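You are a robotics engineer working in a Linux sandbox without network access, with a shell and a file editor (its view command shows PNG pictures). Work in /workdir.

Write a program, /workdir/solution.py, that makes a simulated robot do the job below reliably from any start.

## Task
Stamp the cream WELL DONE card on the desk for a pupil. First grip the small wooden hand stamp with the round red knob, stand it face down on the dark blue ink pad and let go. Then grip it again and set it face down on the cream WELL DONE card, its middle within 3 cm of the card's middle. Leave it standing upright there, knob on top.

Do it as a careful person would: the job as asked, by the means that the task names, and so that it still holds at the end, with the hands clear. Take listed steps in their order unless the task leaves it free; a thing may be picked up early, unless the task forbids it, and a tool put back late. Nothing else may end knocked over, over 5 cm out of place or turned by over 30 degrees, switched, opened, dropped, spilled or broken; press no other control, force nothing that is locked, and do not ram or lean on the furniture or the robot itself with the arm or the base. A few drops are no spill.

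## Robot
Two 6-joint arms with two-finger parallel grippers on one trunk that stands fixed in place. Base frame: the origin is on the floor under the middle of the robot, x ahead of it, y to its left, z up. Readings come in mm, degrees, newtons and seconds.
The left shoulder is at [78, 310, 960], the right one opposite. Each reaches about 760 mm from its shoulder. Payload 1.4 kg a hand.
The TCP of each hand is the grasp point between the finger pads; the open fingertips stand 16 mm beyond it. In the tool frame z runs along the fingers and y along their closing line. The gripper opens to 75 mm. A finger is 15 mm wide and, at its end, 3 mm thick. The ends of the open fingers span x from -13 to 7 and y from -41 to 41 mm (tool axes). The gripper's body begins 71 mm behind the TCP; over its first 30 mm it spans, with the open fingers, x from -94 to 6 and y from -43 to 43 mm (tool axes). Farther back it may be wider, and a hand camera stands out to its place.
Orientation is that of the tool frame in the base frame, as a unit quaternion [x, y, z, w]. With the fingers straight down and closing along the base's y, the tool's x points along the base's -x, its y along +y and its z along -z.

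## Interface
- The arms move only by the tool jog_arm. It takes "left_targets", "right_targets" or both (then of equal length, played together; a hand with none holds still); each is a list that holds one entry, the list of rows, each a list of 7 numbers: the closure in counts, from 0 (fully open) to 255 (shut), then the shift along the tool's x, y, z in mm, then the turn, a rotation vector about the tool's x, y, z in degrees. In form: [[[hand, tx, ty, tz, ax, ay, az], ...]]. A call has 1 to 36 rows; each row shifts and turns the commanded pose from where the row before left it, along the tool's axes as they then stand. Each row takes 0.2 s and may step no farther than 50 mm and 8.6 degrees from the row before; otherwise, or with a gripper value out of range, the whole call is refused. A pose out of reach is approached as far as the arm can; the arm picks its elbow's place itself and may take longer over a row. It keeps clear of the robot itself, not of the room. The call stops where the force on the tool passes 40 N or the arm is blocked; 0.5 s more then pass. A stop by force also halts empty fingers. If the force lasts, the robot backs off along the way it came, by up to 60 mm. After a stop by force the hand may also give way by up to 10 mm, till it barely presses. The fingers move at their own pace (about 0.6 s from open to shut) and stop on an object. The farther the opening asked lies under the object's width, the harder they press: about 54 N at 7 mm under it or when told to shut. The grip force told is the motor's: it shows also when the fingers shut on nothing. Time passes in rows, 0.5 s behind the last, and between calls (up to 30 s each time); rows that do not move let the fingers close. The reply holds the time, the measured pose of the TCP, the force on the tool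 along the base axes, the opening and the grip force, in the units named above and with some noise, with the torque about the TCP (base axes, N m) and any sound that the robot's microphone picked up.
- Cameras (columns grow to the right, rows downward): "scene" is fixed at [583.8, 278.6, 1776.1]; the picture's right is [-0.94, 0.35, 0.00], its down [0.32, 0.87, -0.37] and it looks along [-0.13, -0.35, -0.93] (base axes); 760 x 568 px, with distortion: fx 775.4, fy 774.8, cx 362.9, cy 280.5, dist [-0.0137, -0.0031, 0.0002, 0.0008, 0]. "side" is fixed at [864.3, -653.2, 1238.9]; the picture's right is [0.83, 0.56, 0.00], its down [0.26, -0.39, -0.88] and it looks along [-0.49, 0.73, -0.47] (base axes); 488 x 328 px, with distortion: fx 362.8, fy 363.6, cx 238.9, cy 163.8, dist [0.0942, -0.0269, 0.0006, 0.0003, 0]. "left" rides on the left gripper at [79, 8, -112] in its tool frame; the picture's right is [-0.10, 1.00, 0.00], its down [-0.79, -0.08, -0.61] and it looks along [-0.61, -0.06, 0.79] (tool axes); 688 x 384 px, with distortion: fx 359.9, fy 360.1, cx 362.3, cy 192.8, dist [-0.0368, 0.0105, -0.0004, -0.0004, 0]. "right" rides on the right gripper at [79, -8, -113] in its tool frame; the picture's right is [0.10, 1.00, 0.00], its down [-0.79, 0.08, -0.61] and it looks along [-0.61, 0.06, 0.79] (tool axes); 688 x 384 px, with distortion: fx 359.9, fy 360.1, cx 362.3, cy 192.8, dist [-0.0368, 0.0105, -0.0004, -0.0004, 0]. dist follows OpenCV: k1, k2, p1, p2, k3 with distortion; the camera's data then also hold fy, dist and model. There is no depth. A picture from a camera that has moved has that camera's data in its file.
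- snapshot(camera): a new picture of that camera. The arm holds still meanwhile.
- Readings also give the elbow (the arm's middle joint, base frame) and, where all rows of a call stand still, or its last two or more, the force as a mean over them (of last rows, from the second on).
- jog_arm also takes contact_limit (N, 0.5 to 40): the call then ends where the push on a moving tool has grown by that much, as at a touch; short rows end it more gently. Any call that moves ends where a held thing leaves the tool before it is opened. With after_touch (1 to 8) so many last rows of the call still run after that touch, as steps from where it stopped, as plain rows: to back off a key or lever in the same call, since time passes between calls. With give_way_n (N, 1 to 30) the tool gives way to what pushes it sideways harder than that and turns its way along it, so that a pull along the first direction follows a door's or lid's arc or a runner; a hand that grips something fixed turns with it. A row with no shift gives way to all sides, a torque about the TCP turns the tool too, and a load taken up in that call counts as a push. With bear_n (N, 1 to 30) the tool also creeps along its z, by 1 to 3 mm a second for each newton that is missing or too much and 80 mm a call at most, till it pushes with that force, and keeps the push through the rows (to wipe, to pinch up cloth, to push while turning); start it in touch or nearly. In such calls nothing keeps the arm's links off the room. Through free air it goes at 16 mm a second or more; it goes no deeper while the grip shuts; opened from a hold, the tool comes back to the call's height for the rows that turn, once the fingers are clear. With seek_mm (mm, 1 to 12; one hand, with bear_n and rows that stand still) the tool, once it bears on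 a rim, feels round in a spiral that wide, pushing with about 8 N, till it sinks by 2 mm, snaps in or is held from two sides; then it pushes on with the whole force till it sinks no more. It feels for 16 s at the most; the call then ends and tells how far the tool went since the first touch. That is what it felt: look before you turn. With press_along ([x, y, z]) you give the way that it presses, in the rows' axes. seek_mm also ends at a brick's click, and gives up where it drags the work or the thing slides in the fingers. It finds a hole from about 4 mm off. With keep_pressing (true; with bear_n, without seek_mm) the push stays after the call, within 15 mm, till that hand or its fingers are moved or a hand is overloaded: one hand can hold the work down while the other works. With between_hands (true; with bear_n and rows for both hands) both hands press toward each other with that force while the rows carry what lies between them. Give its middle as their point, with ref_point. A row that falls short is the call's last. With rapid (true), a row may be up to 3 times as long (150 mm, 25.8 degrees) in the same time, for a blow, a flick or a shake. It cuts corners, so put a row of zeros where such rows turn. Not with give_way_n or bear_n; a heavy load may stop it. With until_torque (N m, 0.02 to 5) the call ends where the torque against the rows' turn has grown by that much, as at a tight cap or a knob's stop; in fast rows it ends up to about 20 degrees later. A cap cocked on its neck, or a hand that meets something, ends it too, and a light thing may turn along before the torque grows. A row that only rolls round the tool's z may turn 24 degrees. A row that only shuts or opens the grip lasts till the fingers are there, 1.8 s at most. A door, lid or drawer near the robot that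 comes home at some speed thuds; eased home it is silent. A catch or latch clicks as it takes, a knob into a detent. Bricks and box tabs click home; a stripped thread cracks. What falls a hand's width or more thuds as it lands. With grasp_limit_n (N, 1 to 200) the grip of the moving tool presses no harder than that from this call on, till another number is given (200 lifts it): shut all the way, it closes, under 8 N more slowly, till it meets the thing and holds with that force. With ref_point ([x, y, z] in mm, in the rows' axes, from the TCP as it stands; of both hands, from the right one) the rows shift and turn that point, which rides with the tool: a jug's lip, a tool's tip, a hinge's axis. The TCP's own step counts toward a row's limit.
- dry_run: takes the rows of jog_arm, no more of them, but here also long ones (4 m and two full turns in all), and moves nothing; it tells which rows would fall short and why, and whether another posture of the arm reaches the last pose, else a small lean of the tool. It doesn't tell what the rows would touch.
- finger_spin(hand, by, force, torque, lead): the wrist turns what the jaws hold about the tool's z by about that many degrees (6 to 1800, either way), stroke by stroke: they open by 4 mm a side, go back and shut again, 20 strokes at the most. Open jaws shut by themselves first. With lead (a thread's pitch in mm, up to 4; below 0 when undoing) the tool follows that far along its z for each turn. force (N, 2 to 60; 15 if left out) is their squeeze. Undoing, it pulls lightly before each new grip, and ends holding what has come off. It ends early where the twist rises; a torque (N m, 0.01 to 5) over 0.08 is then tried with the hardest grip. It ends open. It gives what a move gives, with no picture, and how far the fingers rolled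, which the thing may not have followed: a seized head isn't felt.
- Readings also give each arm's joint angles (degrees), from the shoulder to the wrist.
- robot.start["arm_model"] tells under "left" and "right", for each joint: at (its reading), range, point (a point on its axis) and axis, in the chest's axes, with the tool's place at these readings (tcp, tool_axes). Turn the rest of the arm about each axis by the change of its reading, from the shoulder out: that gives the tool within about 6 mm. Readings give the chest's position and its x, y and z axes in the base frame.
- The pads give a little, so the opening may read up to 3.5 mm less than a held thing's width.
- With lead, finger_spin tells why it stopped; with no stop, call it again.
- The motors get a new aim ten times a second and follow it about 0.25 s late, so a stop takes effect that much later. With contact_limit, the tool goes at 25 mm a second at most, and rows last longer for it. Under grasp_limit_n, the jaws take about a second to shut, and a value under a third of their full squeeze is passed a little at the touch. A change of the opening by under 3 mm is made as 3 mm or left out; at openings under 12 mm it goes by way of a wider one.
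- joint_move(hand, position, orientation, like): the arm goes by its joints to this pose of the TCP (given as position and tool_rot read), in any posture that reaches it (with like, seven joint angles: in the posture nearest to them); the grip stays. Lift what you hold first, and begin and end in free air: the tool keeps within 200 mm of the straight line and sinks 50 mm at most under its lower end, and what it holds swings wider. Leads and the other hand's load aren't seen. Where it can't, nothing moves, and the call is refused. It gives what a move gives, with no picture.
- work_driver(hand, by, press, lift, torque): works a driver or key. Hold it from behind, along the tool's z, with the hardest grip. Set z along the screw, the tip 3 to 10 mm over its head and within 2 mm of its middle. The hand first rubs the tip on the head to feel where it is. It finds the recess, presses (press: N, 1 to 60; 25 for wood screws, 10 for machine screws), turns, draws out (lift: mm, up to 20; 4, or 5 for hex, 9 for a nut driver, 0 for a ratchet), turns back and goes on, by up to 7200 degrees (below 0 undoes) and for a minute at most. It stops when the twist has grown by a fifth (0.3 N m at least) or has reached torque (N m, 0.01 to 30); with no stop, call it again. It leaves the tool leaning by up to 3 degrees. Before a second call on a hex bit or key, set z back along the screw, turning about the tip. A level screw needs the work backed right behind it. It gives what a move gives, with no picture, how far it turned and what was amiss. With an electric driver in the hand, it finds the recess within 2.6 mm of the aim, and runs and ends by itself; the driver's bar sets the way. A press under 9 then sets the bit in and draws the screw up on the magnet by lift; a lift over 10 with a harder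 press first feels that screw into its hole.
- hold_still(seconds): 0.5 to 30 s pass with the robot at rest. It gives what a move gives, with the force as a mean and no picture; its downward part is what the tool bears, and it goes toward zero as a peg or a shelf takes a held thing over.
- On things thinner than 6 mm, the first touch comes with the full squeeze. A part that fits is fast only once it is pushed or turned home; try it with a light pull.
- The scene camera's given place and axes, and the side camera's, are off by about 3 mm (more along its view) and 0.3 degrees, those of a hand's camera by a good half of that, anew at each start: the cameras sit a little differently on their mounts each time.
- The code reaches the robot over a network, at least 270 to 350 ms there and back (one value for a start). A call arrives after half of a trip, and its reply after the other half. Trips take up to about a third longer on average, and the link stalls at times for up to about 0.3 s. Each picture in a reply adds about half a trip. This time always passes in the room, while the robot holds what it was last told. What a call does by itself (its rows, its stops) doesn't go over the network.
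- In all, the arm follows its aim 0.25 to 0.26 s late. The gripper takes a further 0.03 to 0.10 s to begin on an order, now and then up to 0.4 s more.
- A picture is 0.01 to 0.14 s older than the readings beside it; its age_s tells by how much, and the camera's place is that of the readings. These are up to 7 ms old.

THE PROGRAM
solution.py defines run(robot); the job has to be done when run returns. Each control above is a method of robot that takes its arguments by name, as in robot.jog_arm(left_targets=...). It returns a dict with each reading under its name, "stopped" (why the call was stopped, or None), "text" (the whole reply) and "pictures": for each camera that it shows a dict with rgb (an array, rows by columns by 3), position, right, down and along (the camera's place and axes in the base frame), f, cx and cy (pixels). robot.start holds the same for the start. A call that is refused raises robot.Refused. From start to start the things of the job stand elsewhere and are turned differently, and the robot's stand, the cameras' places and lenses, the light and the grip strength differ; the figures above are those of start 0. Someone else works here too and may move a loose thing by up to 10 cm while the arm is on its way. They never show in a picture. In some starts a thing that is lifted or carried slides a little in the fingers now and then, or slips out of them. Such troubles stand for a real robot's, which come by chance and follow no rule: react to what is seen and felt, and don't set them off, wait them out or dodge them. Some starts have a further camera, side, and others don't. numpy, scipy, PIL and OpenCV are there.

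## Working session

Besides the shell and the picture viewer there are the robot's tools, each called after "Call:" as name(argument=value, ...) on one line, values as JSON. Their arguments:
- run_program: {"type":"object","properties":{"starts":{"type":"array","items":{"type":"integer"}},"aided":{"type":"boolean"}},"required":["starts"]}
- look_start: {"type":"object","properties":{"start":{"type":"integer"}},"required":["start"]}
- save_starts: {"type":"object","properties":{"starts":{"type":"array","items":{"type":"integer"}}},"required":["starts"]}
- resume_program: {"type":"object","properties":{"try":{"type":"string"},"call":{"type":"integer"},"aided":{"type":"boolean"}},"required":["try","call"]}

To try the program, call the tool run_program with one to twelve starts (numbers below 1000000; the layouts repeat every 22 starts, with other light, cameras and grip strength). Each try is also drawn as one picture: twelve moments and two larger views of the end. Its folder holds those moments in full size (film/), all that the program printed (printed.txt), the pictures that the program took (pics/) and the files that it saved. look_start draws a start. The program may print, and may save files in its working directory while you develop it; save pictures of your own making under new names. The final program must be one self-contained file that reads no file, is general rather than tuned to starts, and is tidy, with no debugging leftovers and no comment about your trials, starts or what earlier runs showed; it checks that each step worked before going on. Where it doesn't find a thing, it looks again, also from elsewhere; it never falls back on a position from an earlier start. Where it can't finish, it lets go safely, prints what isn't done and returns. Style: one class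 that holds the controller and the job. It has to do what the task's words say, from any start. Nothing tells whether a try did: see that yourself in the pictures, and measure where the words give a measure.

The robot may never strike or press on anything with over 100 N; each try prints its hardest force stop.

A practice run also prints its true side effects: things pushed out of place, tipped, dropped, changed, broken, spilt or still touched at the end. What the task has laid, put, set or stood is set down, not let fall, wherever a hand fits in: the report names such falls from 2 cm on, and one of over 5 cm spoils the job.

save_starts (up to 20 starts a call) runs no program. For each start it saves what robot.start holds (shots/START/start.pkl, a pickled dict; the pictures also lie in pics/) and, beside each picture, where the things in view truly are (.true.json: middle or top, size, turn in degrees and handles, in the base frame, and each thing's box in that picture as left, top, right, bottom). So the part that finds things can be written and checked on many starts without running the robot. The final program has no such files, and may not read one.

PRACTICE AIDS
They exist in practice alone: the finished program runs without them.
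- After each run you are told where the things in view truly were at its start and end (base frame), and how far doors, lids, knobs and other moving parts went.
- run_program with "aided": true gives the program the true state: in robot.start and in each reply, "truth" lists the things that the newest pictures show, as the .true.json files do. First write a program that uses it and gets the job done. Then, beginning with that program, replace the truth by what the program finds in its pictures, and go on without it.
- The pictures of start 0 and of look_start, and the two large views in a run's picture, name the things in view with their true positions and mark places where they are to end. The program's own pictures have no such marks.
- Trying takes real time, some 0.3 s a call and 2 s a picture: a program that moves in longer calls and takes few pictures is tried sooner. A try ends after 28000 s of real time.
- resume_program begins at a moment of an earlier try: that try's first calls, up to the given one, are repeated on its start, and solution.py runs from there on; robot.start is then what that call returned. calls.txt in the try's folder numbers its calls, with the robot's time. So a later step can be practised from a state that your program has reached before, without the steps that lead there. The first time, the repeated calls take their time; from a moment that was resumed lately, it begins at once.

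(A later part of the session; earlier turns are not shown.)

```bash
cd /workdir && ls && ls dev && wc -l dev/part1.py dev/part2.py && cat dev/part1.py
```

```text
dev
pics
runs
shots
solution.py
start0
build.py
c2.py
card.py
crop.py
ev.py
evalp.py
fr.py
fric.py
geo.py
hb.pkl
hb.py
hb2.py
hb3.py
ident.py
inh.py
inh2.py
kin.py
ly.py
m.png
masks.py
mont.py
part1.py
part1_v1.py
part2.py
part2_v1.py
pm.py
prof.py
prof2.py
rep.py
scen.py
scene_a.png
scene_b.png
scene_c.png
sl.py
summ.py
tr.sh
vp.py
wrap.py
z.png
zoom.py
  373 dev/part1.py
  491 dev/part2.py
  864 total
"""Ink the hand stamp on the pad, then stand it on the WELL DONE card.

Lengths are in mm and angles in degrees, in the base frame unless said otherwise. The fixed
cameras find the things; the hand camera leads the fingers to the stamp's knob.
"""
from collections import namedtuple
from contextlib import suppress
from itertools import product
from types import SimpleNamespace

import cv2
import numpy as np
from scipy.ndimage import map_coordinates
from scipy.optimize import least_squares
from scipy.spatial.transform import Rotation

UP = np.array([0.0, 0.0, 1.0])

# The things.
DESK_Z = 750.0
WORK_MIDDLE, WORK_HALF = np.array([550.0, 0.0]), np.array([330.0, 440.0])
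PAD_SIZE, CARD_SIZE = (85.0, 60.0, 12.0), (130.0, 90.0, 2.0)
TITLE_AT = 31.0  # from the card's middle to its line of print
KNOB_Z, KNOB_R, BLOCK_Z, BLOCK_R = 51.4, 12.6, 14.6, 20.0
HANDLE = np.array([(7.4, BLOCK_Z), (6.5, 35.0), (12.05, 49.0), (KNOB_R, KNOB_Z), (11.75, 54.1),
                   (4.7, 64.0)])  # radius and height above the stamp's face

Stamp = namedtuple("Stamp", "knob axis")  # the axis runs from the face to the knob
Slab = namedtuple("Slab", "top yaw size")  # the pad or the card; top is the middle of its top


# ---------------------------------------------------------------- geometry

def unit(vector):
    return vector / np.linalg.norm(vector, axis=-1, keepdims=True)


def level(yaw):
    """The level direction with this heading."""
    return np.array([np.cos(np.radians(yaw)), np.sin(np.radians(yaw)), 0.0])


def heading(vector):
    return np.degrees(np.arctan2(vector[1], vector[0]))


def angle_between(a, b):
    return np.degrees(np.arccos(np.clip(a @ b, -1, 1)))


def face_of(stamp):
    return stamp.knob - KNOB_Z * stamp.axis


def knob_height(axis):
    """How high the knob of a stamp with this axis is over what the stamp rests on."""
    return max(KNOB_Z * axis[2] + BLOCK_R * np.hypot(*axis[:2]), KNOB_R)


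def level_distance(a, b):
    return np.linalg.norm((a - b)[..., :2], axis=-1)


def swing(yaw):
    return Rotation.from_euler("z", yaw, degrees=True)


def inset(slab, point):
    """How far the point lies inside the slab's outline; negative outside."""
    offset = point - slab.top
    return min(slab.size[0] / 2 - abs(offset @ level(slab.yaw)),
               slab.size[1] / 2 - abs(offset @ level(slab.yaw + 90)))


# ---------------------------------------------------------------- cameras

def project(picture, points):
    """Pixels of points in space; far outside the picture for those behind the camera."""
    offset = points - picture["position"]
    depth = np.maximum(offset @ picture["along"], 1.0)
    x = np.clip(offset @ picture["right"] / depth, -1.5, 1.5)
    y = np.clip(offset @ picture["down"] / depth, -1.5, 1.5)
    k1, k2, p1, p2, k3 = picture.get("dist", np.zeros(5))
    r2 = x * x + y * y
    gain = 1 + r2 * (k1 + r2 * (k2 + r2 * k3))
    u = x * gain + 2 * p1 * x * y + p2 * (r2 + 2 * x * x)
    v = y * gain + 2 * p2 * x * y + p1 * (r2 + 2 * y * y)
    return np.stack([picture["f"] * u + picture["cx"],
                     picture.get("fy", picture["f"]) * v + picture["cy"]], axis=-1)


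def rays(picture, pixels):
    """Lines of sight through pixels."""
    matrix = np.array([[picture["f"], 0, picture["cx"]],
                       [0, picture.get("fy", picture["f"]), picture["cy"]], [0, 0, 1]], float)
    plane = cv2.undistortPoints(np.array(pixels, float).reshape(-1, 1, 2), matrix,
                                np.array(picture.get("dist", np.zeros(5)), float))[:, 0]
    return unit(plane[:, :1] * picture["right"] + plane[:, 1:] * picture["down"] + picture["along"])


def at_height(picture, pixels, z):
    """Where the lines of sight through pixels meet the level z."""
    lines = rays(picture, pixels)
    fall = np.minimum(lines[:, 2:], -1e-3)
    return picture["position"] + lines * (z - picture["position"][2]) / fall


def trued(picture, seen, known):
    """The picture with its camera turned so that the point seen falls on its known place."""
    turn = Rotation.align_vectors(known - picture["position"], seen - picture["position"])[0]
    return {**picture, **{axis: turn.apply(picture[axis]) for axis in ("right", "down", "along")}}


def colours(picture, points):
    """Red, green and blue of a grid of points in space; NaN outside the picture."""
    pixels = project(picture, points).astype(np.float32)
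    rgb = cv2.remap(picture["rgb"].astype(np.float32), pixels[..., 0], pixels[..., 1],
                    cv2.INTER_LINEAR, borderValue=(np.nan,) * 3)
    return np.moveaxis(rgb, -1, 0)


def grid(middle, half, step, yaw=0.0):
    """A level grid of points; its first index runs along the heading yaw."""
    u, v = (np.arange(-h, h + step / 2, step) for h in half)
    return middle + u[:, None, None] * level(yaw) + v[None, :, None] * level(yaw + 90)


def is_red(r, g, b):
    return (r - g - 1.5 * (g - b) > 0.06 * r + 1) & (r - g > 0.3 * r) & (r > 1.4 * b) & (r > 20)


def is_blue(r, g, b):
    return (b > 0.95 * r + 2) & (b > 1.07 * g + 2) & (b - g > 1.2 * (g - r))


def is_wood(r, g, b, least=0.38):
    tint = r - b
    return (tint > least * r) & (r - g > 0.25 * tint) & (r - g < 0.6 * tint) & (r > 55)


# ---------------------------------------------------------------- finding the pad and the card

def rectangles(shade, points, size, contrast):
    """Rectangles of this size that are lighter in shade than what is round them, best first.

    Yields the share of the outline that shows, the middle and the heading.
    """
    step = np.linalg.norm(points[1, 0] - points[0, 0])
    slope = np.nan_to_num(np.gradient(cv2.GaussianBlur(shade, (0, 0), 2.5 / step), step))
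    rim = int(np.hypot(size[0], size[1]) / 2 / step) + 2
    slope = np.pad(slope * 7 / contrast, ((0, 0), (rim, rim), (rim, rim))).astype(np.float32)
    rows, columns = shade.shape
    along = np.linspace(-0.42, 0.42, 8)
    best, best_yaw = np.zeros(shade.shape, np.float32), np.zeros(shade.shape)
    for yaw in range(0, 180, 4):
        votes = np.zeros_like(best)
        for side in range(4):
            out, edge = level(yaw + 90 * side)[:2], level(yaw + 90 * side + 90)[:2]
            rise = np.tanh(np.maximum(-float(out[0]) * slope[0] - float(out[1]) * slope[1], 0))
            spots = out * size[side % 2] / 2 + along[:, None] * edge * size[1 - side % 2]
            for i, j in np.rint(spots / step).astype(int) + rim:
                votes += rise[i:i + rows, j:j + columns]
        best_yaw[votes > best] = yaw
        best = np.maximum(best, votes)
    for _ in range(8):
        peak = np.unravel_index(best.argmax(), best.shape)
        yield best[peak] / (4 * len(along)), points[peak], best_yaw[peak]
        best[np.linalg.norm(points - points[peak], axis=-1) < 25] = 0


def find_pad(picture, middle=WORK_MIDDLE, half=WORK_HALF):
    """The dark blue pad, or None."""
    points = grid(np.append(middle, DESK_Z + PAD_SIZE[2] / 2), half, 2.0)
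    blue = is_blue(*colours(picture, points)).astype(np.float32)
    for outline, centre, yaw in rectangles(blue, points, PAD_SIZE, 0.6):
        r, g, b = colours(picture, grid(centre, (42, 30), 3.0, yaw))
        deep = (b > 1.25 * r + 3) & (b > 1.45 * g + 3)
        DBG.append(('pad', outline, is_blue(r, g, b).mean(), deep.mean()))
        if outline > 0.55 and is_blue(r, g, b).mean() > 0.3 and deep.mean() > 0.1:
            return Slab(centre + UP * PAD_SIZE[2] / 2, yaw, PAD_SIZE)
    return None


def find_card(picture, middle=WORK_MIDDLE, half=WORK_HALF):
    """The cream card with a bold line of print across its short way, or None."""
    points = grid(np.append(middle, DESK_Z + CARD_SIZE[2]), half, 2.0)
    shade = np.log(colours(picture, points)[2] + 12)
    for outline, centre, yaw in rectangles(shade, points, CARD_SIZE, 0.3):
        r, g, b = np.nan_to_num(colours(picture, grid(centre, (60, 38), 2.0, yaw)))
        paper = np.percentile(g, 70)
        cream = ((r - b > -0.06 * r) & (r - b < 0.42 * r) & (g > 0.45 * paper)).mean()
        ink = 1 - (g + 1) / (cv2.morphologyEx(g, cv2.MORPH_CLOSE, np.ones((9, 1))) + 1)
        across = np.percentile(cv2.blur(ink, (5, 4)), 35, axis=1)
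        way = abs(np.linspace(-60, 60, len(across)))
        title = across[abs(way - TITLE_AT) < 5].max() - np.median(across[way < 20])
        DBG.append(('card', outline, cream, title, centre[:2]))
        if outline > 0.55 and cream > 0.5 and title > 0.06:
            return Slab(centre, yaw, CARD_SIZE)
    return None


def lies_under(picture, slab, stamp):
    """Whether the slab, and not the bare desk, shows under the held stamp in a close view."""
    points = grid(slab.top, np.array(slab.size[:2]) / 2 - 5, 3.0, slab.yaw)
    lines = points - picture["position"]
    block = face_of(stamp) + BLOCK_Z / 2 * stamp.axis - picture["position"]
    r, g, b = colours(picture, points)
    shown = (level_distance(lines * block[2] / lines[..., 2:], block) > 38) & ~np.isnan(r)
    return is_wood(r, g, b)[shown].sum() <= 0.4 * shown.sum()


# ---------------------------------------------------------------- finding the stamp

def handle_distances(step):
    """Signed distance to the handle's surface, tabled over radius and height."""
    corners = np.vstack([(-5, HANDLE[0, 1]), HANDLE, (-5, HANDLE[-1, 1])])
    radius, height = np.mgrid[0:50:step, 0:100:step]
    offset = np.stack([radius, height], axis=-1)[:, :, None] - corners[:-1]
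    sides = np.diff(corners, axis=0)
    share = np.clip((offset * sides).sum(-1) / (sides * sides).sum(-1), 0, 1)
    distance = np.linalg.norm(offset - share[..., None] * sides, axis=-1).min(-1)
    inside = radius < np.interp(height, HANDLE[:, 1], HANDLE[:, 0], left=-1, right=-1)
    return np.where(inside, -distance, distance)


TABLE_STEP = 0.4
HANDLE_TABLE = handle_distances(TABLE_STEP)


def misses(eye, lines, stamp):
    """By how much each line of sight misses the handle: zero for those along its outline."""
    middle = stamp.knob - 12 * stamp.axis - eye
    reach = (lines @ middle)[:, None] + np.arange(-28.0, 28.0)
    points = eye - face_of(stamp) + lines[:, None] * reach[..., None]
    height = points @ stamp.axis
    radius = np.sqrt(np.maximum((points ** 2).sum(-1) - height ** 2, 0))
    cells = np.array([radius, height]) / TABLE_STEP
    return map_coordinates(HANDLE_TABLE, cells, order=1, mode="nearest").min(axis=1)


def rings(stamp, profile):
    """Points on circles round the stamp's axis, one circle for each radius and height."""
    first = unit(np.cross(stamp.axis, np.eye(3)[abs(stamp.axis).argmin()]))
    turn = np.linspace(0, 2 * np.pi, 24, endpoint=False)[:, None]
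    circle = np.cos(turn) * first + np.sin(turn) * np.cross(stamp.axis, first)
    return np.array([face_of(stamp) + h * stamp.axis + r * circle for r, h in profile])


def red_mask(picture, shaded=False):
    """What is as red as the handle, at twice the picture's size; shaded, it is nearly black."""
    rgb = cv2.resize(picture["rgb"].astype(np.float32), None, fx=2, fy=2)
    r, g, b = np.moveaxis(cv2.GaussianBlur(rgb, (0, 0), 0.8), -1, 0)
    mask = is_red(r, g, b)
    if shaded:
        mask = mask & (g < 0.3 * r + 0.004 * r * r) | (np.maximum(g, b) < 0.22 * r + 1.2)
    disc = cv2.getStructuringElement(cv2.MORPH_ELLIPSE, (5, 5))
    mask = cv2.morphologyEx(mask.astype(np.uint8), cv2.MORPH_OPEN, disc)
    mask = cv2.morphologyEx(mask, cv2.MORPH_CLOSE, disc)
    return cv2.dilate(mask, np.ones((3, 3), np.uint8))  # takes in the blurred rim


def handle_mask(picture, stamp):
    """What the handle would cover, at twice the picture's size."""
    mask = np.zeros(2 * np.array(picture["rgb"].shape[:2]), np.uint8)
    pixels = np.rint(2 * project(picture, rings(stamp, HANDLE)) + 0.5).astype(np.int32)
    for lower, upper in zip(pixels, pixels[1:]):
        cv2.fillConvexPoly(mask, cv2.convexHull(np.vstack([lower, upper])), 1)
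    return mask


def fit_handle(picture, outline, build, guess, spread):
    """Fit the stamp build(values) to points on the outline of a red mask.

    spread tells how far each value may be expected to lie from its guess.
    """
    lines = rays(picture, (outline[::max(1, len(outline) // 150)] - 0.5) / 2)
    guess, spread = np.array(guess, float), np.array(spread, float)

    def errors(change, slack):
        miss = misses(picture["position"], lines, build(guess + change * spread)) / slack
        return np.append(0.6 * miss / np.sqrt(1 + miss ** 2), change)

    change = np.zeros(len(guess))
    for slack in (3.0, 1.0):
        change = least_squares(errors, change, args=(slack,), max_nfev=25, ftol=1e-4).x
    return build(guess + change * spread)


def overlap(a, b):
    return np.count_nonzero(a & b) / max(np.count_nonzero(a | b), 1)


def resting(values, floor):
    """The stamp with its knob over x, y, on the level floor, upright or tipped (x and y, rad)."""
    tip = np.append(values[2:], 0) if len(values) > 2 else np.zeros(3)
    axis = Rotation.from_rotvec(np.cross(UP, tip)).apply(UP)
    return Stamp(np.append(values[:2], floor + knob_height(axis)), axis)


def find_stamp(picture, pad):
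    """The stamp, standing or lying: a red patch of the handle's shape on a wooden block."""
    red = red_mask(picture)
    wood = is_wood(*np.moveaxis(picture["rgb"].astype(np.float32), -1, 0), 0.2)
    best, best_score = None, 0.68
    for contour in cv2.findContours(red, cv2.RETR_LIST, cv2.CHAIN_APPROX_NONE)[0]:
        outline = contour[:, 0]
        spot = at_height(picture, outline.mean(axis=0) / 2, DESK_Z + 40)[0]
        scale = (spot - picture["position"]) @ picture["along"] / picture["f"] / 2
        if (not 300 < cv2.contourArea(contour) * scale ** 2 < 1500
                or np.any(abs(spot[:2] - WORK_MIDDLE) > WORK_HALF)):
            continue
        patch = cv2.drawContours(np.zeros_like(red), [contour], 0, 1, -1)
        around = cv2.dilate(patch[::2, ::2], np.ones((7, 7), np.uint8)) > patch[::2, ::2]
        r, g, _ = np.median(picture["rgb"][patch[::2, ::2] > 0], axis=0)
        if wood[around].mean() < 0.2 or g > 0.53 * r or r < 40:
            continue
        floor = pad.top[2] if pad and inset(pad, spot) > 0 else DESK_Z
        flat = at_height(picture, outline / 2, floor + KNOB_R)[:, :2]
        length = np.linalg.eigh(np.cov(flat.T))[1][:, 1]
        guesses = [spot[:2]] + [np.append(flat.mean(axis=0) + 12 * way, 1.5 * way)
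                                for way in (length, -length)]
        for guess in guesses:
            stamp = fit_handle(picture, outline, lambda values: resting(values, floor), guess,
                               (30, 30, 1, 1)[:len(guess)])
            r, g, b = colours(picture, rings(stamp, [(11, BLOCK_Z), (14, BLOCK_Z)]))
            wooden = is_wood(r, g, b, 0.2).sum() / max((~is_red(r, g, b)).sum(), 1)
            score = overlap(handle_mask(picture, stamp), patch) - 0.04 * (len(guess) - 2)
            DBG.append(('stamp', score, wooden, len(guess), stamp.knob.round(), angle_between(stamp.axis, UP)))
            if wooden > 0.45 and stamp.axis[2] > -0.5 and score > best_score:
                best, best_score = stamp, score
    return best


def sight_stamp(picture, expected, leeway, depth_spread=15.0, tilt_spread=0.1):
    """The stamp in a close view, within about leeway of where it is expected, or None."""
    red, model = red_mask(picture, shaded=True), handle_mask(picture, expected)
    depth = (expected.knob - picture["position"]) @ picture["along"]
    if depth < 50 or not model.any():
        return None
    per_mm = 2 * picture["f"] / depth
    halo = np.ones((2 * int(4 * per_mm) + 1,) * 2, np.uint8)
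    pattern = 2.0 * model - cv2.dilate(model, halo)
    x, y, width, height = cv2.boundingRect(cv2.dilate(model, halo))
    reach = int(leeway * per_mm)
    window = np.pad(red, reach)[y:y + height + 2 * reach, x:x + width + 2 * reach]
    match = cv2.matchTemplate(window.astype(np.float32),
                              pattern[y:y + height, x:x + width].astype(np.float32), cv2.TM_CCORR)
    across, down = (np.array(cv2.minMaxLoc(match)[3]) - reach) / per_mm
    stamp = Stamp(expected.knob + across * picture["right"] + down * picture["down"], expected.axis)

    def build(values, rough=stamp):
        line = unit(rough.knob - picture["position"])
        shift = values[:3] @ np.array([picture["right"], picture["down"], line])
        tilt = values[3:] @ np.linalg.svd(rough.axis[None])[2][1:]
        return Stamp(rough.knob + shift, unit(rough.axis + tilt))

    edge = red - cv2.erode(red, np.ones((3, 3), np.uint8))
    for _ in range(2):
        outline = np.argwhere(edge & cv2.dilate(handle_mask(picture, stamp), halo))[:, ::-1]
        if len(outline) < 40:
            return None
        stamp = fit_handle(picture, outline, build, np.zeros(5),
                           (15, 15, depth_spread, tilt_spread, tilt_spread))
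    model = handle_mask(picture, stamp)
    DBG.append(('sight', overlap(model, red & cv2.dilate(model, halo))))
    return stamp if overlap(model, red & cv2.dilate(model, halo)) > 0.65 else None


def find_things(picture, pad=None):
    """Those of the three things that show in a picture, by name."""
    things = {"pad": find_pad(picture), "card": find_card(picture)}
    things["stamp"] = find_stamp(picture, things["pad"] or pad)
    return {name: thing for name, thing in things.items() if thing}
```

```bash
cd /workdir && cat dev/part2.py
```

```text
# ---------------------------------------------------------------- the arms

OPEN, SHUT = 55, 255
FULL_HOLD, TIP_HOLD = (-7.0, 0.0, -12.0), (-2.0, 0.0, 8.0)  # the knob's place in the tool frame
HAND_CORNERS = np.array([(-94, 43, -71), (-94, -43, -71), (100, 25, -110), (100, -25, -110)])
CLEARANCE = 32.0  # of the carried stamp over the desk
FRICTION_LAG = np.array([0.2, 0.85, 0.5, 0.38, 0.3, 0.28])  # of each joint behind its command

Pose = namedtuple("Pose", "position turn")
# A way to carry the stamp: the tool is turned as grip when it takes the knob, as end at the place.
Plan = namedtuple("Plan", "arm hold grip place end")


def build_arm(name, start):
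    """An arm's model and the state of its control."""
    model, chest = start["arm_model"][name], np.array(start["chest position"])
    axes = np.array(start["chest axes"])
    real = [i for i, axis in enumerate(model["axis"]) if any(axis)]
    limits = np.array(model["range"])[real] + (4, -4)
    limits[2, 0] = 14  # the elbow stays bent
    return SimpleNamespace(
        name=name, real=real, limits=limits, at=np.array(model["at"])[real],
        points=np.array(model["point"])[real] @ axes + chest,
        axes=unit(np.array(model["axis"])[real] @ axes),
        tcp=np.array(model["tcp"]) @ axes + chest,
        turn=Rotation.from_matrix((np.array(model["tool_axes"]) @ axes).T).as_matrix(),
        inward=1 if name == "right" else -1,
        aim=None, command=None, way=np.zeros(6), closure=OPEN, sight_bias=0.0, parked=False)


def forward(arm, joints):
    """The tool's pose at these joint angles, and each joint's place and axis."""
    turns = Rotation.from_rotvec(arm.axes * np.radians(joints - arm.at)[:, None]).as_matrix()
    turn, shift, points, axes = np.eye(3), np.zeros(3), [], []
    for point, axis, joint_turn in zip(arm.points, arm.axes, turns):
        points.append(turn @ point + shift)
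        axes.append(turn @ axis)
        shift = shift + turn @ (point - joint_turn @ point)
        turn = turn @ joint_turn
    pose = Pose(turn @ arm.tcp + shift, Rotation.from_matrix(turn @ arm.turn))
    return pose, np.array(points), np.array(axes)


def inverse(arm, goal, seed):
    """The joint angles that come nearest to a pose, and whether they reach it."""
    joints = seed
    for _ in range(40):
        pose, points, axes = forward(arm, joints)
        error = np.append(goal.position - pose.position,
                          200 * (goal.turn * pose.turn.inv()).as_rotvec())
        if np.linalg.norm(error) < 0.05:
            break
        slopes = np.hstack([np.cross(axes, pose.position - points), 200 * axes])
        step = np.degrees(np.linalg.solve(slopes @ slopes.T + 30 * np.eye(6), slopes @ error))
        joints = np.clip(joints + step * 20 / max(abs(step).max(), 20), *arm.limits.T)
    return joints, np.linalg.norm(error) < 1


def reaches(arm, pose):
    """Whether the arm reaches a pose, with the hand's body and camera above the desk."""
    lowest = pose.position[2] + pose.turn.apply(HAND_CORNERS)[:, 2].min()
    return lowest > DESK_Z + 4 and inverse(arm, pose, arm.at)[1]


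def eased(seconds):
    """The share of a move that is done after each of its rows, starting and ending gently."""
    return (1 - np.cos(np.linspace(0, np.pi, int(seconds / 0.2) + 3)[1:])) / 2


def bearing(arm, point):
    """The heading from the shoulder to a point."""
    return heading(point - arm.points[0])


def tool_turn(yaw, lean, roll=0.0):
    """Fingers that point down and, by lean, toward the heading yaw; unrolled, they close level."""
    return Rotation.from_euler("ZXY", [yaw, roll, 180 - lean], degrees=True)


def holding(knob, turn, hold):
    """The tool's pose that brings its point hold to the place knob."""
    return Pose(knob - turn.apply(hold), turn)


def shifted(pose, shift):
    return Pose(pose.position + shift, pose.turn)


def between(first, last, share):
    turn = (last.turn * first.turn.inv()).as_rotvec()
    return Pose(first.position + share * (last.position - first.position),
                Rotation.from_rotvec(share * turn) * first.turn)


def stood_off(pose, distance):
    """The pose drawn back and up, along a line on which the hand camera keeps the stamp in view."""
    view = pose.turn.apply((-0.6, 0, 0.8))
    return shifted(pose, distance * unit(np.append(-view[:2], max(-view[2], 0.4))))


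def folded(arm, yaw):
    """The arm drawn in, high and clear of the desk."""
    place = arm.points[0] + 230 * level(yaw)
    return Pose(np.append(place[:2], DESK_Z + 245), tool_turn(yaw, 15))


def plan_upright(arms, stamp, place):
    """A plan for a standing stamp, with the least lean of the fingers that gives the reach."""
    knobs = stamp.knob, place + KNOB_Z * UP
    for spare, lean, arm in product((20, 0), range(35, 62, 2), arms):
        yaws = [bearing(arm, knob) for knob in knobs]
        poses = [holding(knob + spare * level(yaw), tool_turn(yaw, lean if spare else 61), FULL_HOLD)
                 for knob, yaw in zip(knobs, yaws)]
        if all(reaches(arm, pose) for pose in poses):
            DBG.append(('plan', arm.name, lean, spare, place))
            return Plan(arm, FULL_HOLD, poses[0].turn, place, poses[1].turn)
    return None


def plan_lying(arm, stamp, place, tilt):
    """A plan that raises a lying stamp to this tilt or, with None, turns its face to the far side."""
    yaw, rise, skews, wanted = heading(stamp.axis), 0, (0, 25, -25, 45, -45), 180
    if tilt is not None:
        rise, skews, wanted = angle_between(stamp.axis, UP) - tilt, (0,), yaw
    raising = Rotation.from_rotvec(rise * level(yaw - 90), degrees=True)
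    knob = place + knob_height(raising.apply(stamp.axis)) * UP
    for skew, roll, lean, side in product(skews, (0, 15, -15), (-30, 42, -20, 33), (0, 180)):
        first = holding(stamp.knob, tool_turn(yaw + side + skew, lean, roll), TIP_HOLD)
        spare = 15 * level(bearing(arm, stamp.knob))
        if not reaches(arm, shifted(first, spare)):
            continue
        for offset in sorted(range(-90, 91, 15), key=abs):
            last = holding(knob, swing(wanted + offset - yaw) * raising * first.turn, TIP_HOLD)
            if all(reaches(arm, shifted(between(first, last, share), spare))
                   for share in (1, 0.5, 0.25, 0.75)):
                DBG.append(('plan lying', arm.name, tilt, skew, roll, lean, side, offset, place))
                return Plan(arm, TIP_HOLD, first.turn, place, last.turn)
    return None


# ---------------------------------------------------------------- the job

class StampJob:
    """Looks at the desk, does the step that is due, and looks again to check it."""

    def __init__(self, robot):
        self.robot = robot
        self.reading = robot.start
        self.arms = [build_arm(name, robot.start) for name in ("right", "left")]
        for arm in self.arms:
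            self.take_measured(arm)
        self.target = "pad"  # where the stamp is to stand next
        self.doubts = 0  # how often the hand camera has disagreed with the fixed ones

    # ------------------------------------------------------------ readings

    def pose(self, arm):
        return Pose(np.array(self.reading[arm.name + "_position"], float),
                    Rotation.from_quat(self.reading[arm.name + "_tool_rot"]))

    def joints(self, arm):
        return np.array(self.reading[arm.name + "_joint angles"], float)[arm.real]

    def holds(self, arm):
        return arm.closure == SHUT and 10 < self.reading[arm.name + "_finger_gap"] < 32

    def picture(self, camera):
        return self.robot.snapshot(camera=camera)["pictures"][camera]

    # ------------------------------------------------------------ moving

    def take_measured(self, arm):
        """Note that the arm's commanded pose is the measured one, as it is after a stop."""
        arm.aim = arm.command = self.pose(arm)
        arm.way = np.zeros(6)

    def jog(self, arm, poses):
        """Command these poses, one a row. Tells whether the arm ran through without a stop."""
        rows, last = [], arm.command
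        for pose in poses:
            shift = last.turn.inv().apply(pose.position - last.position)
            turn = (last.turn.inv() * pose.turn).as_rotvec(degrees=True)
            parts = int(max(np.linalg.norm(shift) / 48, np.linalg.norm(turn) / 8)) + 1
            for part in range(parts):
                back = Rotation.from_rotvec(-turn * part / parts, degrees=True)
                rows.append([arm.closure, *(back.apply(shift) / parts).tolist(),
                             *(turn / parts).tolist()])
            last = pose
        for first in range(0, len(rows), 36):
            self.reading = self.robot.jog_arm(**{arm.name + "_targets": [rows[first:first + 36]]})
            if self.reading["stopped"]:
                self.take_measured(arm)
                return False
        arm.command = last
        return True

    def follow(self, arm, path):
        """Run through joint angles, each joint's command leading by what its friction takes."""
        poses = []
        for before, joints in zip(path, path[1:]):
            arm.way = np.clip(arm.way + (joints - before) / 0.06, -1, 1)
            poses.append(forward(arm, joints + arm.way * FRICTION_LAG)[0])
        arm.aim, arm.parked = forward(arm, path[-1])[0], False
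        return self.jog(arm, poses)

    def move(self, arm, goal, speed=90.0):
        """Go straight to a pose, easing in and out; speed is the mean, in mm a second.

        The aim shifts by what the measured position lacks, which makes up for the arm's sag.
        """
        shift = goal.position - self.pose(arm).position
        end = Pose(arm.aim.position + shift, goal.turn)
        length = max(np.linalg.norm(shift), 250 * (goal.turn * arm.aim.turn.inv()).magnitude())
        path = [inverse(arm, arm.aim, self.joints(arm))[0]]
        for share in eased(length / speed):
            path.append(inverse(arm, between(arm.aim, end, share), path[-1])[0])
        ok = self.follow(arm, path)  # DBG
        DBG.append(('track', self.pose(arm).position - goal.position))
        return ok  # DBG
        return self.follow(arm, path)

    def nudge(self, arm, shift, speed=90.0):
        return self.move(arm, Pose(self.pose(arm).position + shift, arm.aim.turn), speed)

    def travel(self, arm, *goals):
        """Go through poses by the joints, with an empty hand."""
        path = [inverse(arm, arm.aim, self.joints(arm))[0]]
        for goal in goals:
            change = inverse(arm, goal, arm.at)[0] - path[-1]
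            path.extend(path[-1] + eased(abs(change).max() / 30)[:, None] * change)
        return self.follow(arm, path)

    def set_fingers(self, arm, closure):
        arm.closure = closure
        self.jog(arm, [arm.command] * 2)

    def park(self, arm):
        """Draw the arm in along its own line, then swing it out of the cameras' view."""
        for attempt in range(3):
            if arm.parked:
                return
            if attempt:
                self.nudge(arm, 50 * UP)
            yaw = bearing(arm, self.pose(arm).position)
            arm.parked = self.travel(arm, folded(arm, yaw), folded(arm, -8 * arm.inward))
        if not arm.parked:
            raise RuntimeError(f"something blocks the {arm.name} arm")

    # ------------------------------------------------------------ looking

    def view_past(self, arm):
        """A picture of the scene camera in which the arm is blanked out."""
        picture = self.picture("scene")
        pose, joints, _ = forward(arm, self.joints(arm))
        chain = np.vstack([joints, pose.position + pose.turn.apply([(-45, 0, -90), (0, 0, -50)])])
        rgb = picture["rgb"].astype(np.float32)
        for point in np.linspace(chain[:-1], chain[1:], 12).reshape(-1, 3):
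            radius = 55 * picture["f"] / np.linalg.norm(point - picture["position"])
            centre = project(picture, point).astype(int).tolist()
            cv2.circle(rgb, centre, int(radius), (np.nan,) * 3, -1)
        return {**picture, "rgb": rgb}

    def views(self):
        """Pictures of the desk from ever more places, and for each whether a hand took it."""
        for arm in self.arms:
            self.park(arm)
        for camera in ("scene", "side", "scene"):
            if camera in self.robot.start["pictures"]:
                yield self.picture(camera), False
        for arm in self.arms:
            for yaw in (25, 50):
                self.travel(arm, folded(arm, yaw * arm.inward))
                yield self.view_past(arm), False
                yield self.picture(arm.name), True
            self.park(arm)

    def survey(self):
        """The stamp and its target, and the third thing if it shows, by name."""
        found, wanted = {}, {"stamp", self.target}
        for picture, by_hand in self.views():
            seen = find_things(picture, found.get("pad"))
            if by_hand:  # a hand camera's aim is only roughly known, so a known thing sets it right
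                known = min(seen.keys() & found.keys(), default=None)
                seen = find_things(trued(picture, seen[known][0], found[known][0])) if known else {}
            found = {**seen, **found}
            if wanted <= found.keys():
                DBG.append(('survey', found['stamp'].knob, angle_between(found['stamp'].axis, UP), heading(found['stamp'].axis), *[(found[k].top) for k in ('pad', 'card') if k in found]))
                return found
        raise RuntimeError(f"no camera shows the {' or the '.join(sorted(wanted - found.keys()))}")

    def sight(self, arm, expected, leeway):
        """The stamp as the hand camera sees it, if it is within leeway of where it is expected."""
        seen = sight_stamp(self.picture(arm.name), expected, leeway)
        DBG.append(('seen', seen and seen.knob, seen and np.degrees(seen.axis[:2]), seen and self.in_tool(arm, seen.knob)))
        return seen if seen and np.linalg.norm(seen.knob - expected.knob) < leeway else None

    def in_tool(self, arm, point):
        position, turn = self.pose(arm)
        return turn.inv().apply(point - position)

    def bare_spot(self, arms, reach, *ends):
        """A bare spot in the middle of the desk, within reach of these arms and near these ends."""
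        points = grid(np.append(WORK_MIDDLE, DESK_Z), WORK_HALF, 4.0)
        bare = cv2.medianBlur(is_wood(*colours(self.picture("scene"), points)).astype(np.uint8), 3)
        room = 4.0 * cv2.distanceTransform(bare, cv2.DIST_L2, 5)
        farthest = np.max([level_distance(points, arm.points[0]) for arm in arms], axis=0)
        cost = (sum(level_distance(points, end) for end in ends)
                + 4 * np.maximum(farthest - reach, 0) + 20 * np.maximum(70 - room, 0))
        cost[(room < 40) | np.any(abs(points[..., :2] - WORK_MIDDLE) > (75, 160), axis=-1)] = np.inf
        best = np.unravel_index(cost.argmin(), cost.shape)
        if np.isinf(cost[best]):
            raise RuntimeError("there is no room on the desk to change the grip")
        return points[best]

    # ------------------------------------------------------------ handling the stamp

    def reach_for(self, plan, stamp):
        """Bring the open fingers round the knob. Gives the stamp as the hand sees it, or None."""
        arm, hold = plan.arm, plan.hold + np.array([0, plan.arm.sight_bias, 0])
        for other in self.arms:
            self.park(other)
        lookout = shifted(stood_off(holding(stamp.knob, plan.grip, hold), 90), 25 * UP)
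        if not self.travel(arm, folded(arm, bearing(arm, stamp.knob)), lookout):
            return None
        stamp = self.sight(arm, stamp, min(32 + 12 * self.doubts, 70))
        if stamp is None:
            self.doubts += 1
            return None
        moved = self.move(arm, stood_off(holding(stamp.knob, plan.grip, hold), 35), 50)
        for look in range(7):
            stamp = moved and self.sight(arm, stamp, 20)
            if not stamp:
                break
            error = self.in_tool(arm, stamp.knob) - hold
            close = abs(error) < np.array([3.5, 1.2, 3.5]) + 0.5 * look
            goal = holding(stamp.knob, plan.grip, hold)
            if close.all():
                return stamp
            if close[0] and close[2]:
                moved = self.nudge(arm, plan.grip.apply(error * (0, 1, 0)))
            else:  # friction spoils short steps to and fro, so each approach gets a run-up
                moved = ((look == 0 or self.move(arm, stood_off(goal, 25), 40))
                         and self.move(arm, goal, 40))
        self.back_off(arm)
        return None

    def back_off(self, arm):
        """Open the hand and take it away from the stamp."""
        for _ in range(3):
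            if arm.closure == OPEN and self.reading[arm.name + "_finger_gap"] > 45:
                break
            self.set_fingers(arm, OPEN)
        self.move(arm, stood_off(Pose(self.pose(arm).position, arm.aim.turn), 90))

    def set_down(self, arm, goal):
        """Lower the stamp till what it stands on holds the hand up, which should be at goal."""
        lowest, lag = goal.position[2] - 30, 0.0
        goal = shifted(goal, -4 * UP)
        while self.move(arm, goal, 20):
            lag = max(lag + self.pose(arm).position[2] - goal.position[2], 0)
            DBG.append(('down', lag, self.pose(arm).position[2] - lowest - 30))
            if lag > 5.5 or goal.position[2] < lowest:
                break
            goal = Pose(self.pose(arm).position - 4 * UP, goal.turn)
        self.jog(arm, [self.pose(arm)])  # takes the push off
        arm.aim, arm.way = arm.command, np.zeros(6)

    def carry(self, plan, stamp, slab=None):
        """Take the stamp up and set it down at the plan's place, or on the slab if that has moved.

        Tells whether it was set down there.
        """
        arm, origin, place = plan.arm, face_of(stamp), plan.place
        origin[2] = stamp.knob[2] - knob_height(stamp.axis)
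        seen = self.reach_for(plan, stamp)
        if seen is None:
            return False
        drift, hold = seen.knob - stamp.knob, self.in_tool(arm, seen.knob)
        self.set_fingers(arm, SHUT)

        def for_arm(point):
            """A point as the arm's readings have it, which differ from the fixed cameras'."""
            return point + swing(bearing(arm, point) - bearing(arm, origin)).apply(drift)

        def over(spot, height):
            """The pose that holds the stamp at this height over a spot."""
            turn = plan.grip if spot is origin else (
                swing(bearing(arm, spot) - bearing(arm, plan.place)) * plan.end)
            axis = (turn * plan.grip.inv()).apply(stamp.axis)
            knob = np.append(spot[:2] + KNOB_Z * axis[:2], height + knob_height(axis))
            return holding(for_arm(knob), turn, hold)

        stops = [origin, place]
        if slab and level_distance(origin, place) > 130:
            stops.insert(1, place + 100 * unit(origin - place))
        while stops and self.holds(arm):
            spot = stops.pop(0)
            goal = over(spot, DESK_Z + CLEARANCE)
            if not self.move(arm, goal):
                stops = [] if spot is origin else [origin]
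                continue
            picture, (position, turn) = self.picture(arm.name), self.pose(arm)
            held = Stamp(position + turn.apply(hold), (turn * plan.grip.inv()).apply(seen.axis))
            held = sight_stamp(picture, held, 20, 1.0, 0.04) or held
            hold = self.in_tool(arm, held.knob)
            DBG.append(('inhand', hold, np.degrees(held.axis[:2])))
            arm.sight_bias = np.clip(hold[1], -5, 5)
            if slab:
                find = find_pad if slab.size == PAD_SIZE else find_card
                now = find(self.view_past(arm), place[:2], (200, 200))
                DBG.append(('slab', now and now.top))
                if now and 8 < level_distance(now.top, place) < 120:
                    slab, place, stops = now, now.top, [now.top]
                    if not reaches(arm, over(place, place[2])):
                        stops = [origin]
                elif spot is place and self.doubts < 3 and not lies_under(
                        picture, slab._replace(top=for_arm(place)), held):
                    DBG.append(('NOT UNDER',))
                    self.doubts += 1
                    stops = [origin]
        if self.holds(arm):
            self.set_down(arm, over(spot, spot[2]))
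        arrived = self.holds(arm) and spot is place
        self.back_off(arm)
        return arrived

    def bring(self, stamp, slab):
        """Stand the stamp on the slab or, if no arm reaches both, where the other arm takes over."""
        plan = plan_upright(self.arms, stamp, slab.top)
        if plan:
            return self.carry(plan, stamp, slab)
        plan = plan_upright(self.arms, stamp, self.bare_spot(self.arms, 610, stamp.knob, slab.top))
        if plan is None or level_distance(plan.place, stamp.knob) < 20:
            raise RuntimeError(f"the stamp or the {self.target} is out of reach")
        self.carry(plan, stamp)
        return False

    def stand_up(self, stamp):
        """Stand a fallen stamp on its face, or else lay it so that this can be done next."""
        places = [(arm, self.bare_spot([arm], 480, stamp.knob)) for arm in self.arms]
        for tilt, (arm, place) in product((8, 20, None), places):
            plan = plan_lying(arm, stamp, place, tilt)
            if plan:
                self.carry(plan, stamp)
                return
        raise RuntimeError("the stamp has fallen over where no hand can take it")

    # ------------------------------------------------------------ the steps

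    def work(self):
        """Stand the stamp on the pad, then on the card, till a fresh look shows it there."""
        for self.target in ("pad", "card"):
            placings = 0
            for _ in range(9):
                things = self.survey()
                stamp, slab = things["stamp"], things[self.target]
                tilt, miss = angle_between(stamp.axis, UP), level_distance(stamp.knob, slab.top)
                if placings and tilt < 10 and miss < min(12 + 5 * placings, 25):
                    break
                if tilt > 45:
                    self.stand_up(stamp)
                    placings = 0
                else:
                    placings = placings + 1 if self.bring(stamp, slab) else 0
            else:
                raise RuntimeError(f"the stamp would not come to stand on the {self.target}")

    def let_go(self):
        """Set down what a hand still holds, and draw the arms in."""
        for arm in self.arms:
            with suppress(self.robot.Refused, RuntimeError):
                if self.holds(arm):
                    self.set_down(arm, shifted(self.pose(arm), (PAD_SIZE[2] - CLEARANCE) * UP))
                if not arm.parked:
                    self.back_off(arm)
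                self.park(arm)

    def run(self):
        try:
            self.work()
            print("Done: the stamp was inked and stands upright on the card.")
        except (self.robot.Refused, RuntimeError) as trouble:
            self.let_go()
            undone = "inking the stamp and " * (self.target == "pad") + "standing it on the card"
            print(f"Not done: {undone}, because {trouble}.")


def run(robot):
    StampJob(robot).run()
```

```bash
cd /workdir && cat dev/build.py dev/wrap.py dev/scen.py dev/tr.sh; ls runs | tail -20
```

```text
import sys,pickle
S={}
for a in sys.argv[1:]:
    n,sc=a.split('=');S[int(round(pickle.load(open(f'/workdir/shots/{n}/start.pkl','rb'))['pictures']['scene']['position'][0]*10))]=sc
r=lambda f:open('/workdir/dev/'+f).read()
open('/workdir/solution.py','w').write(r('part1.py')+r('part2.py')+r('wrap.py')+f'\n_SCEN={S}\n'+r('scen.py'))
import runpy;runpy.run_path('/workdir/solution.py');print('built')


# ======== development wrapper
import pickle as _pk
np.set_printoptions(suppress=True, linewidth=250, precision=1)
class _D(list):
    def append(self, e):
        if e[0] in ('pad', 'card', 'stamp'): return
        _out.write('      ' + ' '.join(f'{x:.2f}' if isinstance(x, (float, np.floating)) else str(x) for x in e) + '\n')
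DBG = _D()
class _Proxy:
    def __init__(s, r):
        s._r = r; s.start = r.start; s.Refused = r.Refused; s.log = [('start', {}, r.start)]; s.h = 'right'
    def __getattr__(s, n):
        f = getattr(s._r, n)
        def g(**kw):
            r = f(**kw); s.log.append((n, kw, r))
            T = {t['name']: t for t in r.get('truth') or []}
            st = T.get('marking stamp'); ts = f"T{st['centre']} tilt {st['tilt']}" if st else ''
            for k in ('ink pad', 'award card'):
                if k in T and T[k]['centre'] != s.__dict__.setdefault(k, T[k]['centre']):
                    ts += f" {k} MOVED {s.__dict__[k]}->{T[k]['centre']}"; s.__dict__[k] = T[k]['centre']
            if n == 'snapshot': _out.write(f"{len(s.log)-1} snap {kw['camera']} {ts}\n")
            else:
                for h in ('left', 'right'):
                    if h + '_targets' in kw: s.h = h
                h = s.h; rows = kw.get(h + '_targets', [[]])[0]
                snd = [l for l in r['text'].split('\n') if not l.startswith(('left', 'right', 'chest', 'time'))]
                _out.write(f"{len(s.log)-1} {n} {h} {len(rows)}r t{r['time_s']} p{r[h+'_position']} F{r[h+'_force']} gap {r[h+'_finger_gap']} {r[h+'_grasp_force']} {ts} {snd or ''}\n")
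            return r
        return g
_run = run
def run(robot):
    global _out
    _out = open('trace.txt', 'w'); p = _Proxy(robot)
    try: _run(p)
    finally:
        _out.close(); _pk.dump(p.log, open('log.pkl', 'wb'))


# ======== development scenarios
_work = StampJob.work
def _scenario(self):
    global plan_upright, find_things
    key = int(round(self.robot.start['pictures']['scene']['position'][0] * 10))
    sc = _SCEN.get(key, '').split(':'); k = sc[0]
    if k == 'tip':
        t = self.survey(); s = t['stamp']
        if len(sc) > 2:
            p = np.array([float(sc[2]), float(sc[3]), 750.]); self.carry(plan_upright(self.arms, s, p), s); s = self.survey()['stamp']
        plan = plan_upright(self.arms, s, face_of(s)); arm = plan.arm
        self.reach_for(plan, s); b = bearing(arm, s.knob); a = float(sc[1])
        if a == 0:
            self.nudge(arm, -55 * level(b) + 22 * UP); self.set_fingers(arm, 215); self.nudge(arm, 75 * level(b), 50)
        else:
            self.nudge(arm, 18 * UP); self.nudge(arm, 70 * level(b + a) + 5 * UP, 50)
        self.nudge(arm, 40 * UP); self.back_off(arm); DBG.append(('SCENARIO SET',))
    if k == 'edge':
        t = self.survey(); s, pad = t['stamp'], t['pad']; a = float(sc[1])
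        p = pad.top + float(sc[2]) * level(pad.yaw + a)
        self.carry(plan_upright(self.arms, s, p), s); DBG.append(('SCENARIO SET',))
    if k == 'moved':
        real = self.survey; todo = ['stamp', 'pad', 'card']; rng = np.random.default_rng(key)
        def survey():
            t = real()
            n = todo[0] if todo else None
            if n == 'card' and self.target != 'card': n = None
            if n:
                todo.pop(0); d = float(sc[1]) * level(rng.uniform(60, 150) if n != 'stamp' else rng.uniform(0, 360)); DBG.append(('FAKE', n, d))
                t[n] = t[n]._replace(**{t[n]._fields[0]: t[n][0] + d})
            return t
        self.survey = survey
    if k == 'lean':
        old = plan_upright
        def plan_upright(arms, stamp, place):
            p = old(arms, stamp, place)
            return p and p._replace(grip=tool_turn(bearing(p.arm, stamp.knob), float(sc[1])), end=tool_turn(bearing(p.arm, place), float(sc[1])))
    if k == 'blind':
        oldf = find_things
        def find_things(picture, pad=None):
            t = oldf(picture, pad)
            if any(np.allclose(picture['position'], self.robot.start['pictures'][c]['position']) for c in ('scene', 'side')): t.pop(sc[1], None)
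            return t
    _work(self)
StampJob.work = _scenario
#!/bin/bash
# tr.sh run from to
awk -v a=$2 -v b=$3 '/^[0-9]/{n=$1} n>=a&&n<=b' /workdir/runs/$1/trace.txt | sed -E 's/  */ /g; s/jog_arm //; s/\.0([],])/\1/g; s/\[ /[/g; s/ F\[[^]]*\]//; s/(snap \w+) T\[[^]]*\] tilt [0-9]+/\1/' | awk '/^[0-9]/{printf "\n"} {printf "%s",$0} END{print ""}'
011_start14
011_start16
011_start18
011_start20
011_start21
012_start20
013_start14
013_start16
013_start18
013_start21
014_start15
014_start17
014_start19
014_start22
014_start23
014_start24
014_start25
014_start26
014_start27
014_start28
```

```bash
cd /workdir && python3 dev/rep.py 014 | head -80
```

```text
014_start15 124s 78 13:gripL g23 t2 | 21:rel hi34 dz1 t2>0 ard125 | 33:gripR g23 t1 | 47:rel hi37 dz0 t1>0 pad14 | 60:gripR g23 t1 | 73:rel hi31 dz0 t0>0 ard4 END 4 0 'ok'
014_start17 110s 61 22:gripL g23 t0 | 34:rel hi32 dz0 t1>0 pad14 | 45:gripR g23 t2 | 57:rel hi35 dz2 t3>0 ard2 END 2 0 'ok'
014_start19 85s 50 10:gripL g23 t1 | 22:rel hi32 dz0 t1>0 pad7 | 33:gripR g23 t1 | 46:rel hi34 dz1 t1>0 ard7 END 7 0 'ok'
014_start22 86s 50 10:gripR g22 t1 | 23:rel hi37 dz0 t1>0 pad4 | 34:gripR g22 t0 | 44:CARD+8 | 46:rel hi32 dz2 t0>0 ard10 | 47:STAMP+5 | 47:CARD+6 END 11 0 'ok'
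014_start23 86s 50 10:gripL g23 t1 | 22:rel hi30 dz0 t0>0 pad5 | 33:gripR g23 t0 | 46:rel hi32 dz0 t0>0 ard4 END 4 0 'ok'
014_start24 90s 56 14:gripR g22 t4 | 28:rel hi38 dz1 t4>0 pad18 | 42:gripR g22 t0 | 52:rel hi31 dz1 t1>0 ard8 END 8 0 'ok'
014_start25 88s 51 12:gripR g23 t3 | 22:rel hi34 dz2 t7>0 pad10 | 33:gripR g23 t1 | 47:rel hi35 dz1 t1>0 ard5 END 5 0 'ok'
014_start26 89s 52 10:gripR g22 t0 | 24:rel hi36 dz0 t1>0 pad9 | 35:gripR g22 t1 | 48:rel hi31 dz1 t1>0 ard8 END 8 0 'ok'
014_start27 113s 65 19:gripR g23 t4 | 34:rel hi46 dz2 t5>0 pad1 | 48:gripR g23 t1 | 61:rel hi36 dz1 t2>0 ard4 END 4 0 'ok'
014_start28 85s 52 12:gripL g23 t1 | 24:rel hi30 dz0 t0>0 pad5 | 35:gripR g23 t1 | 48:rel hi32 dz1 t1>0 ard1 END 1 0 'ok'
```

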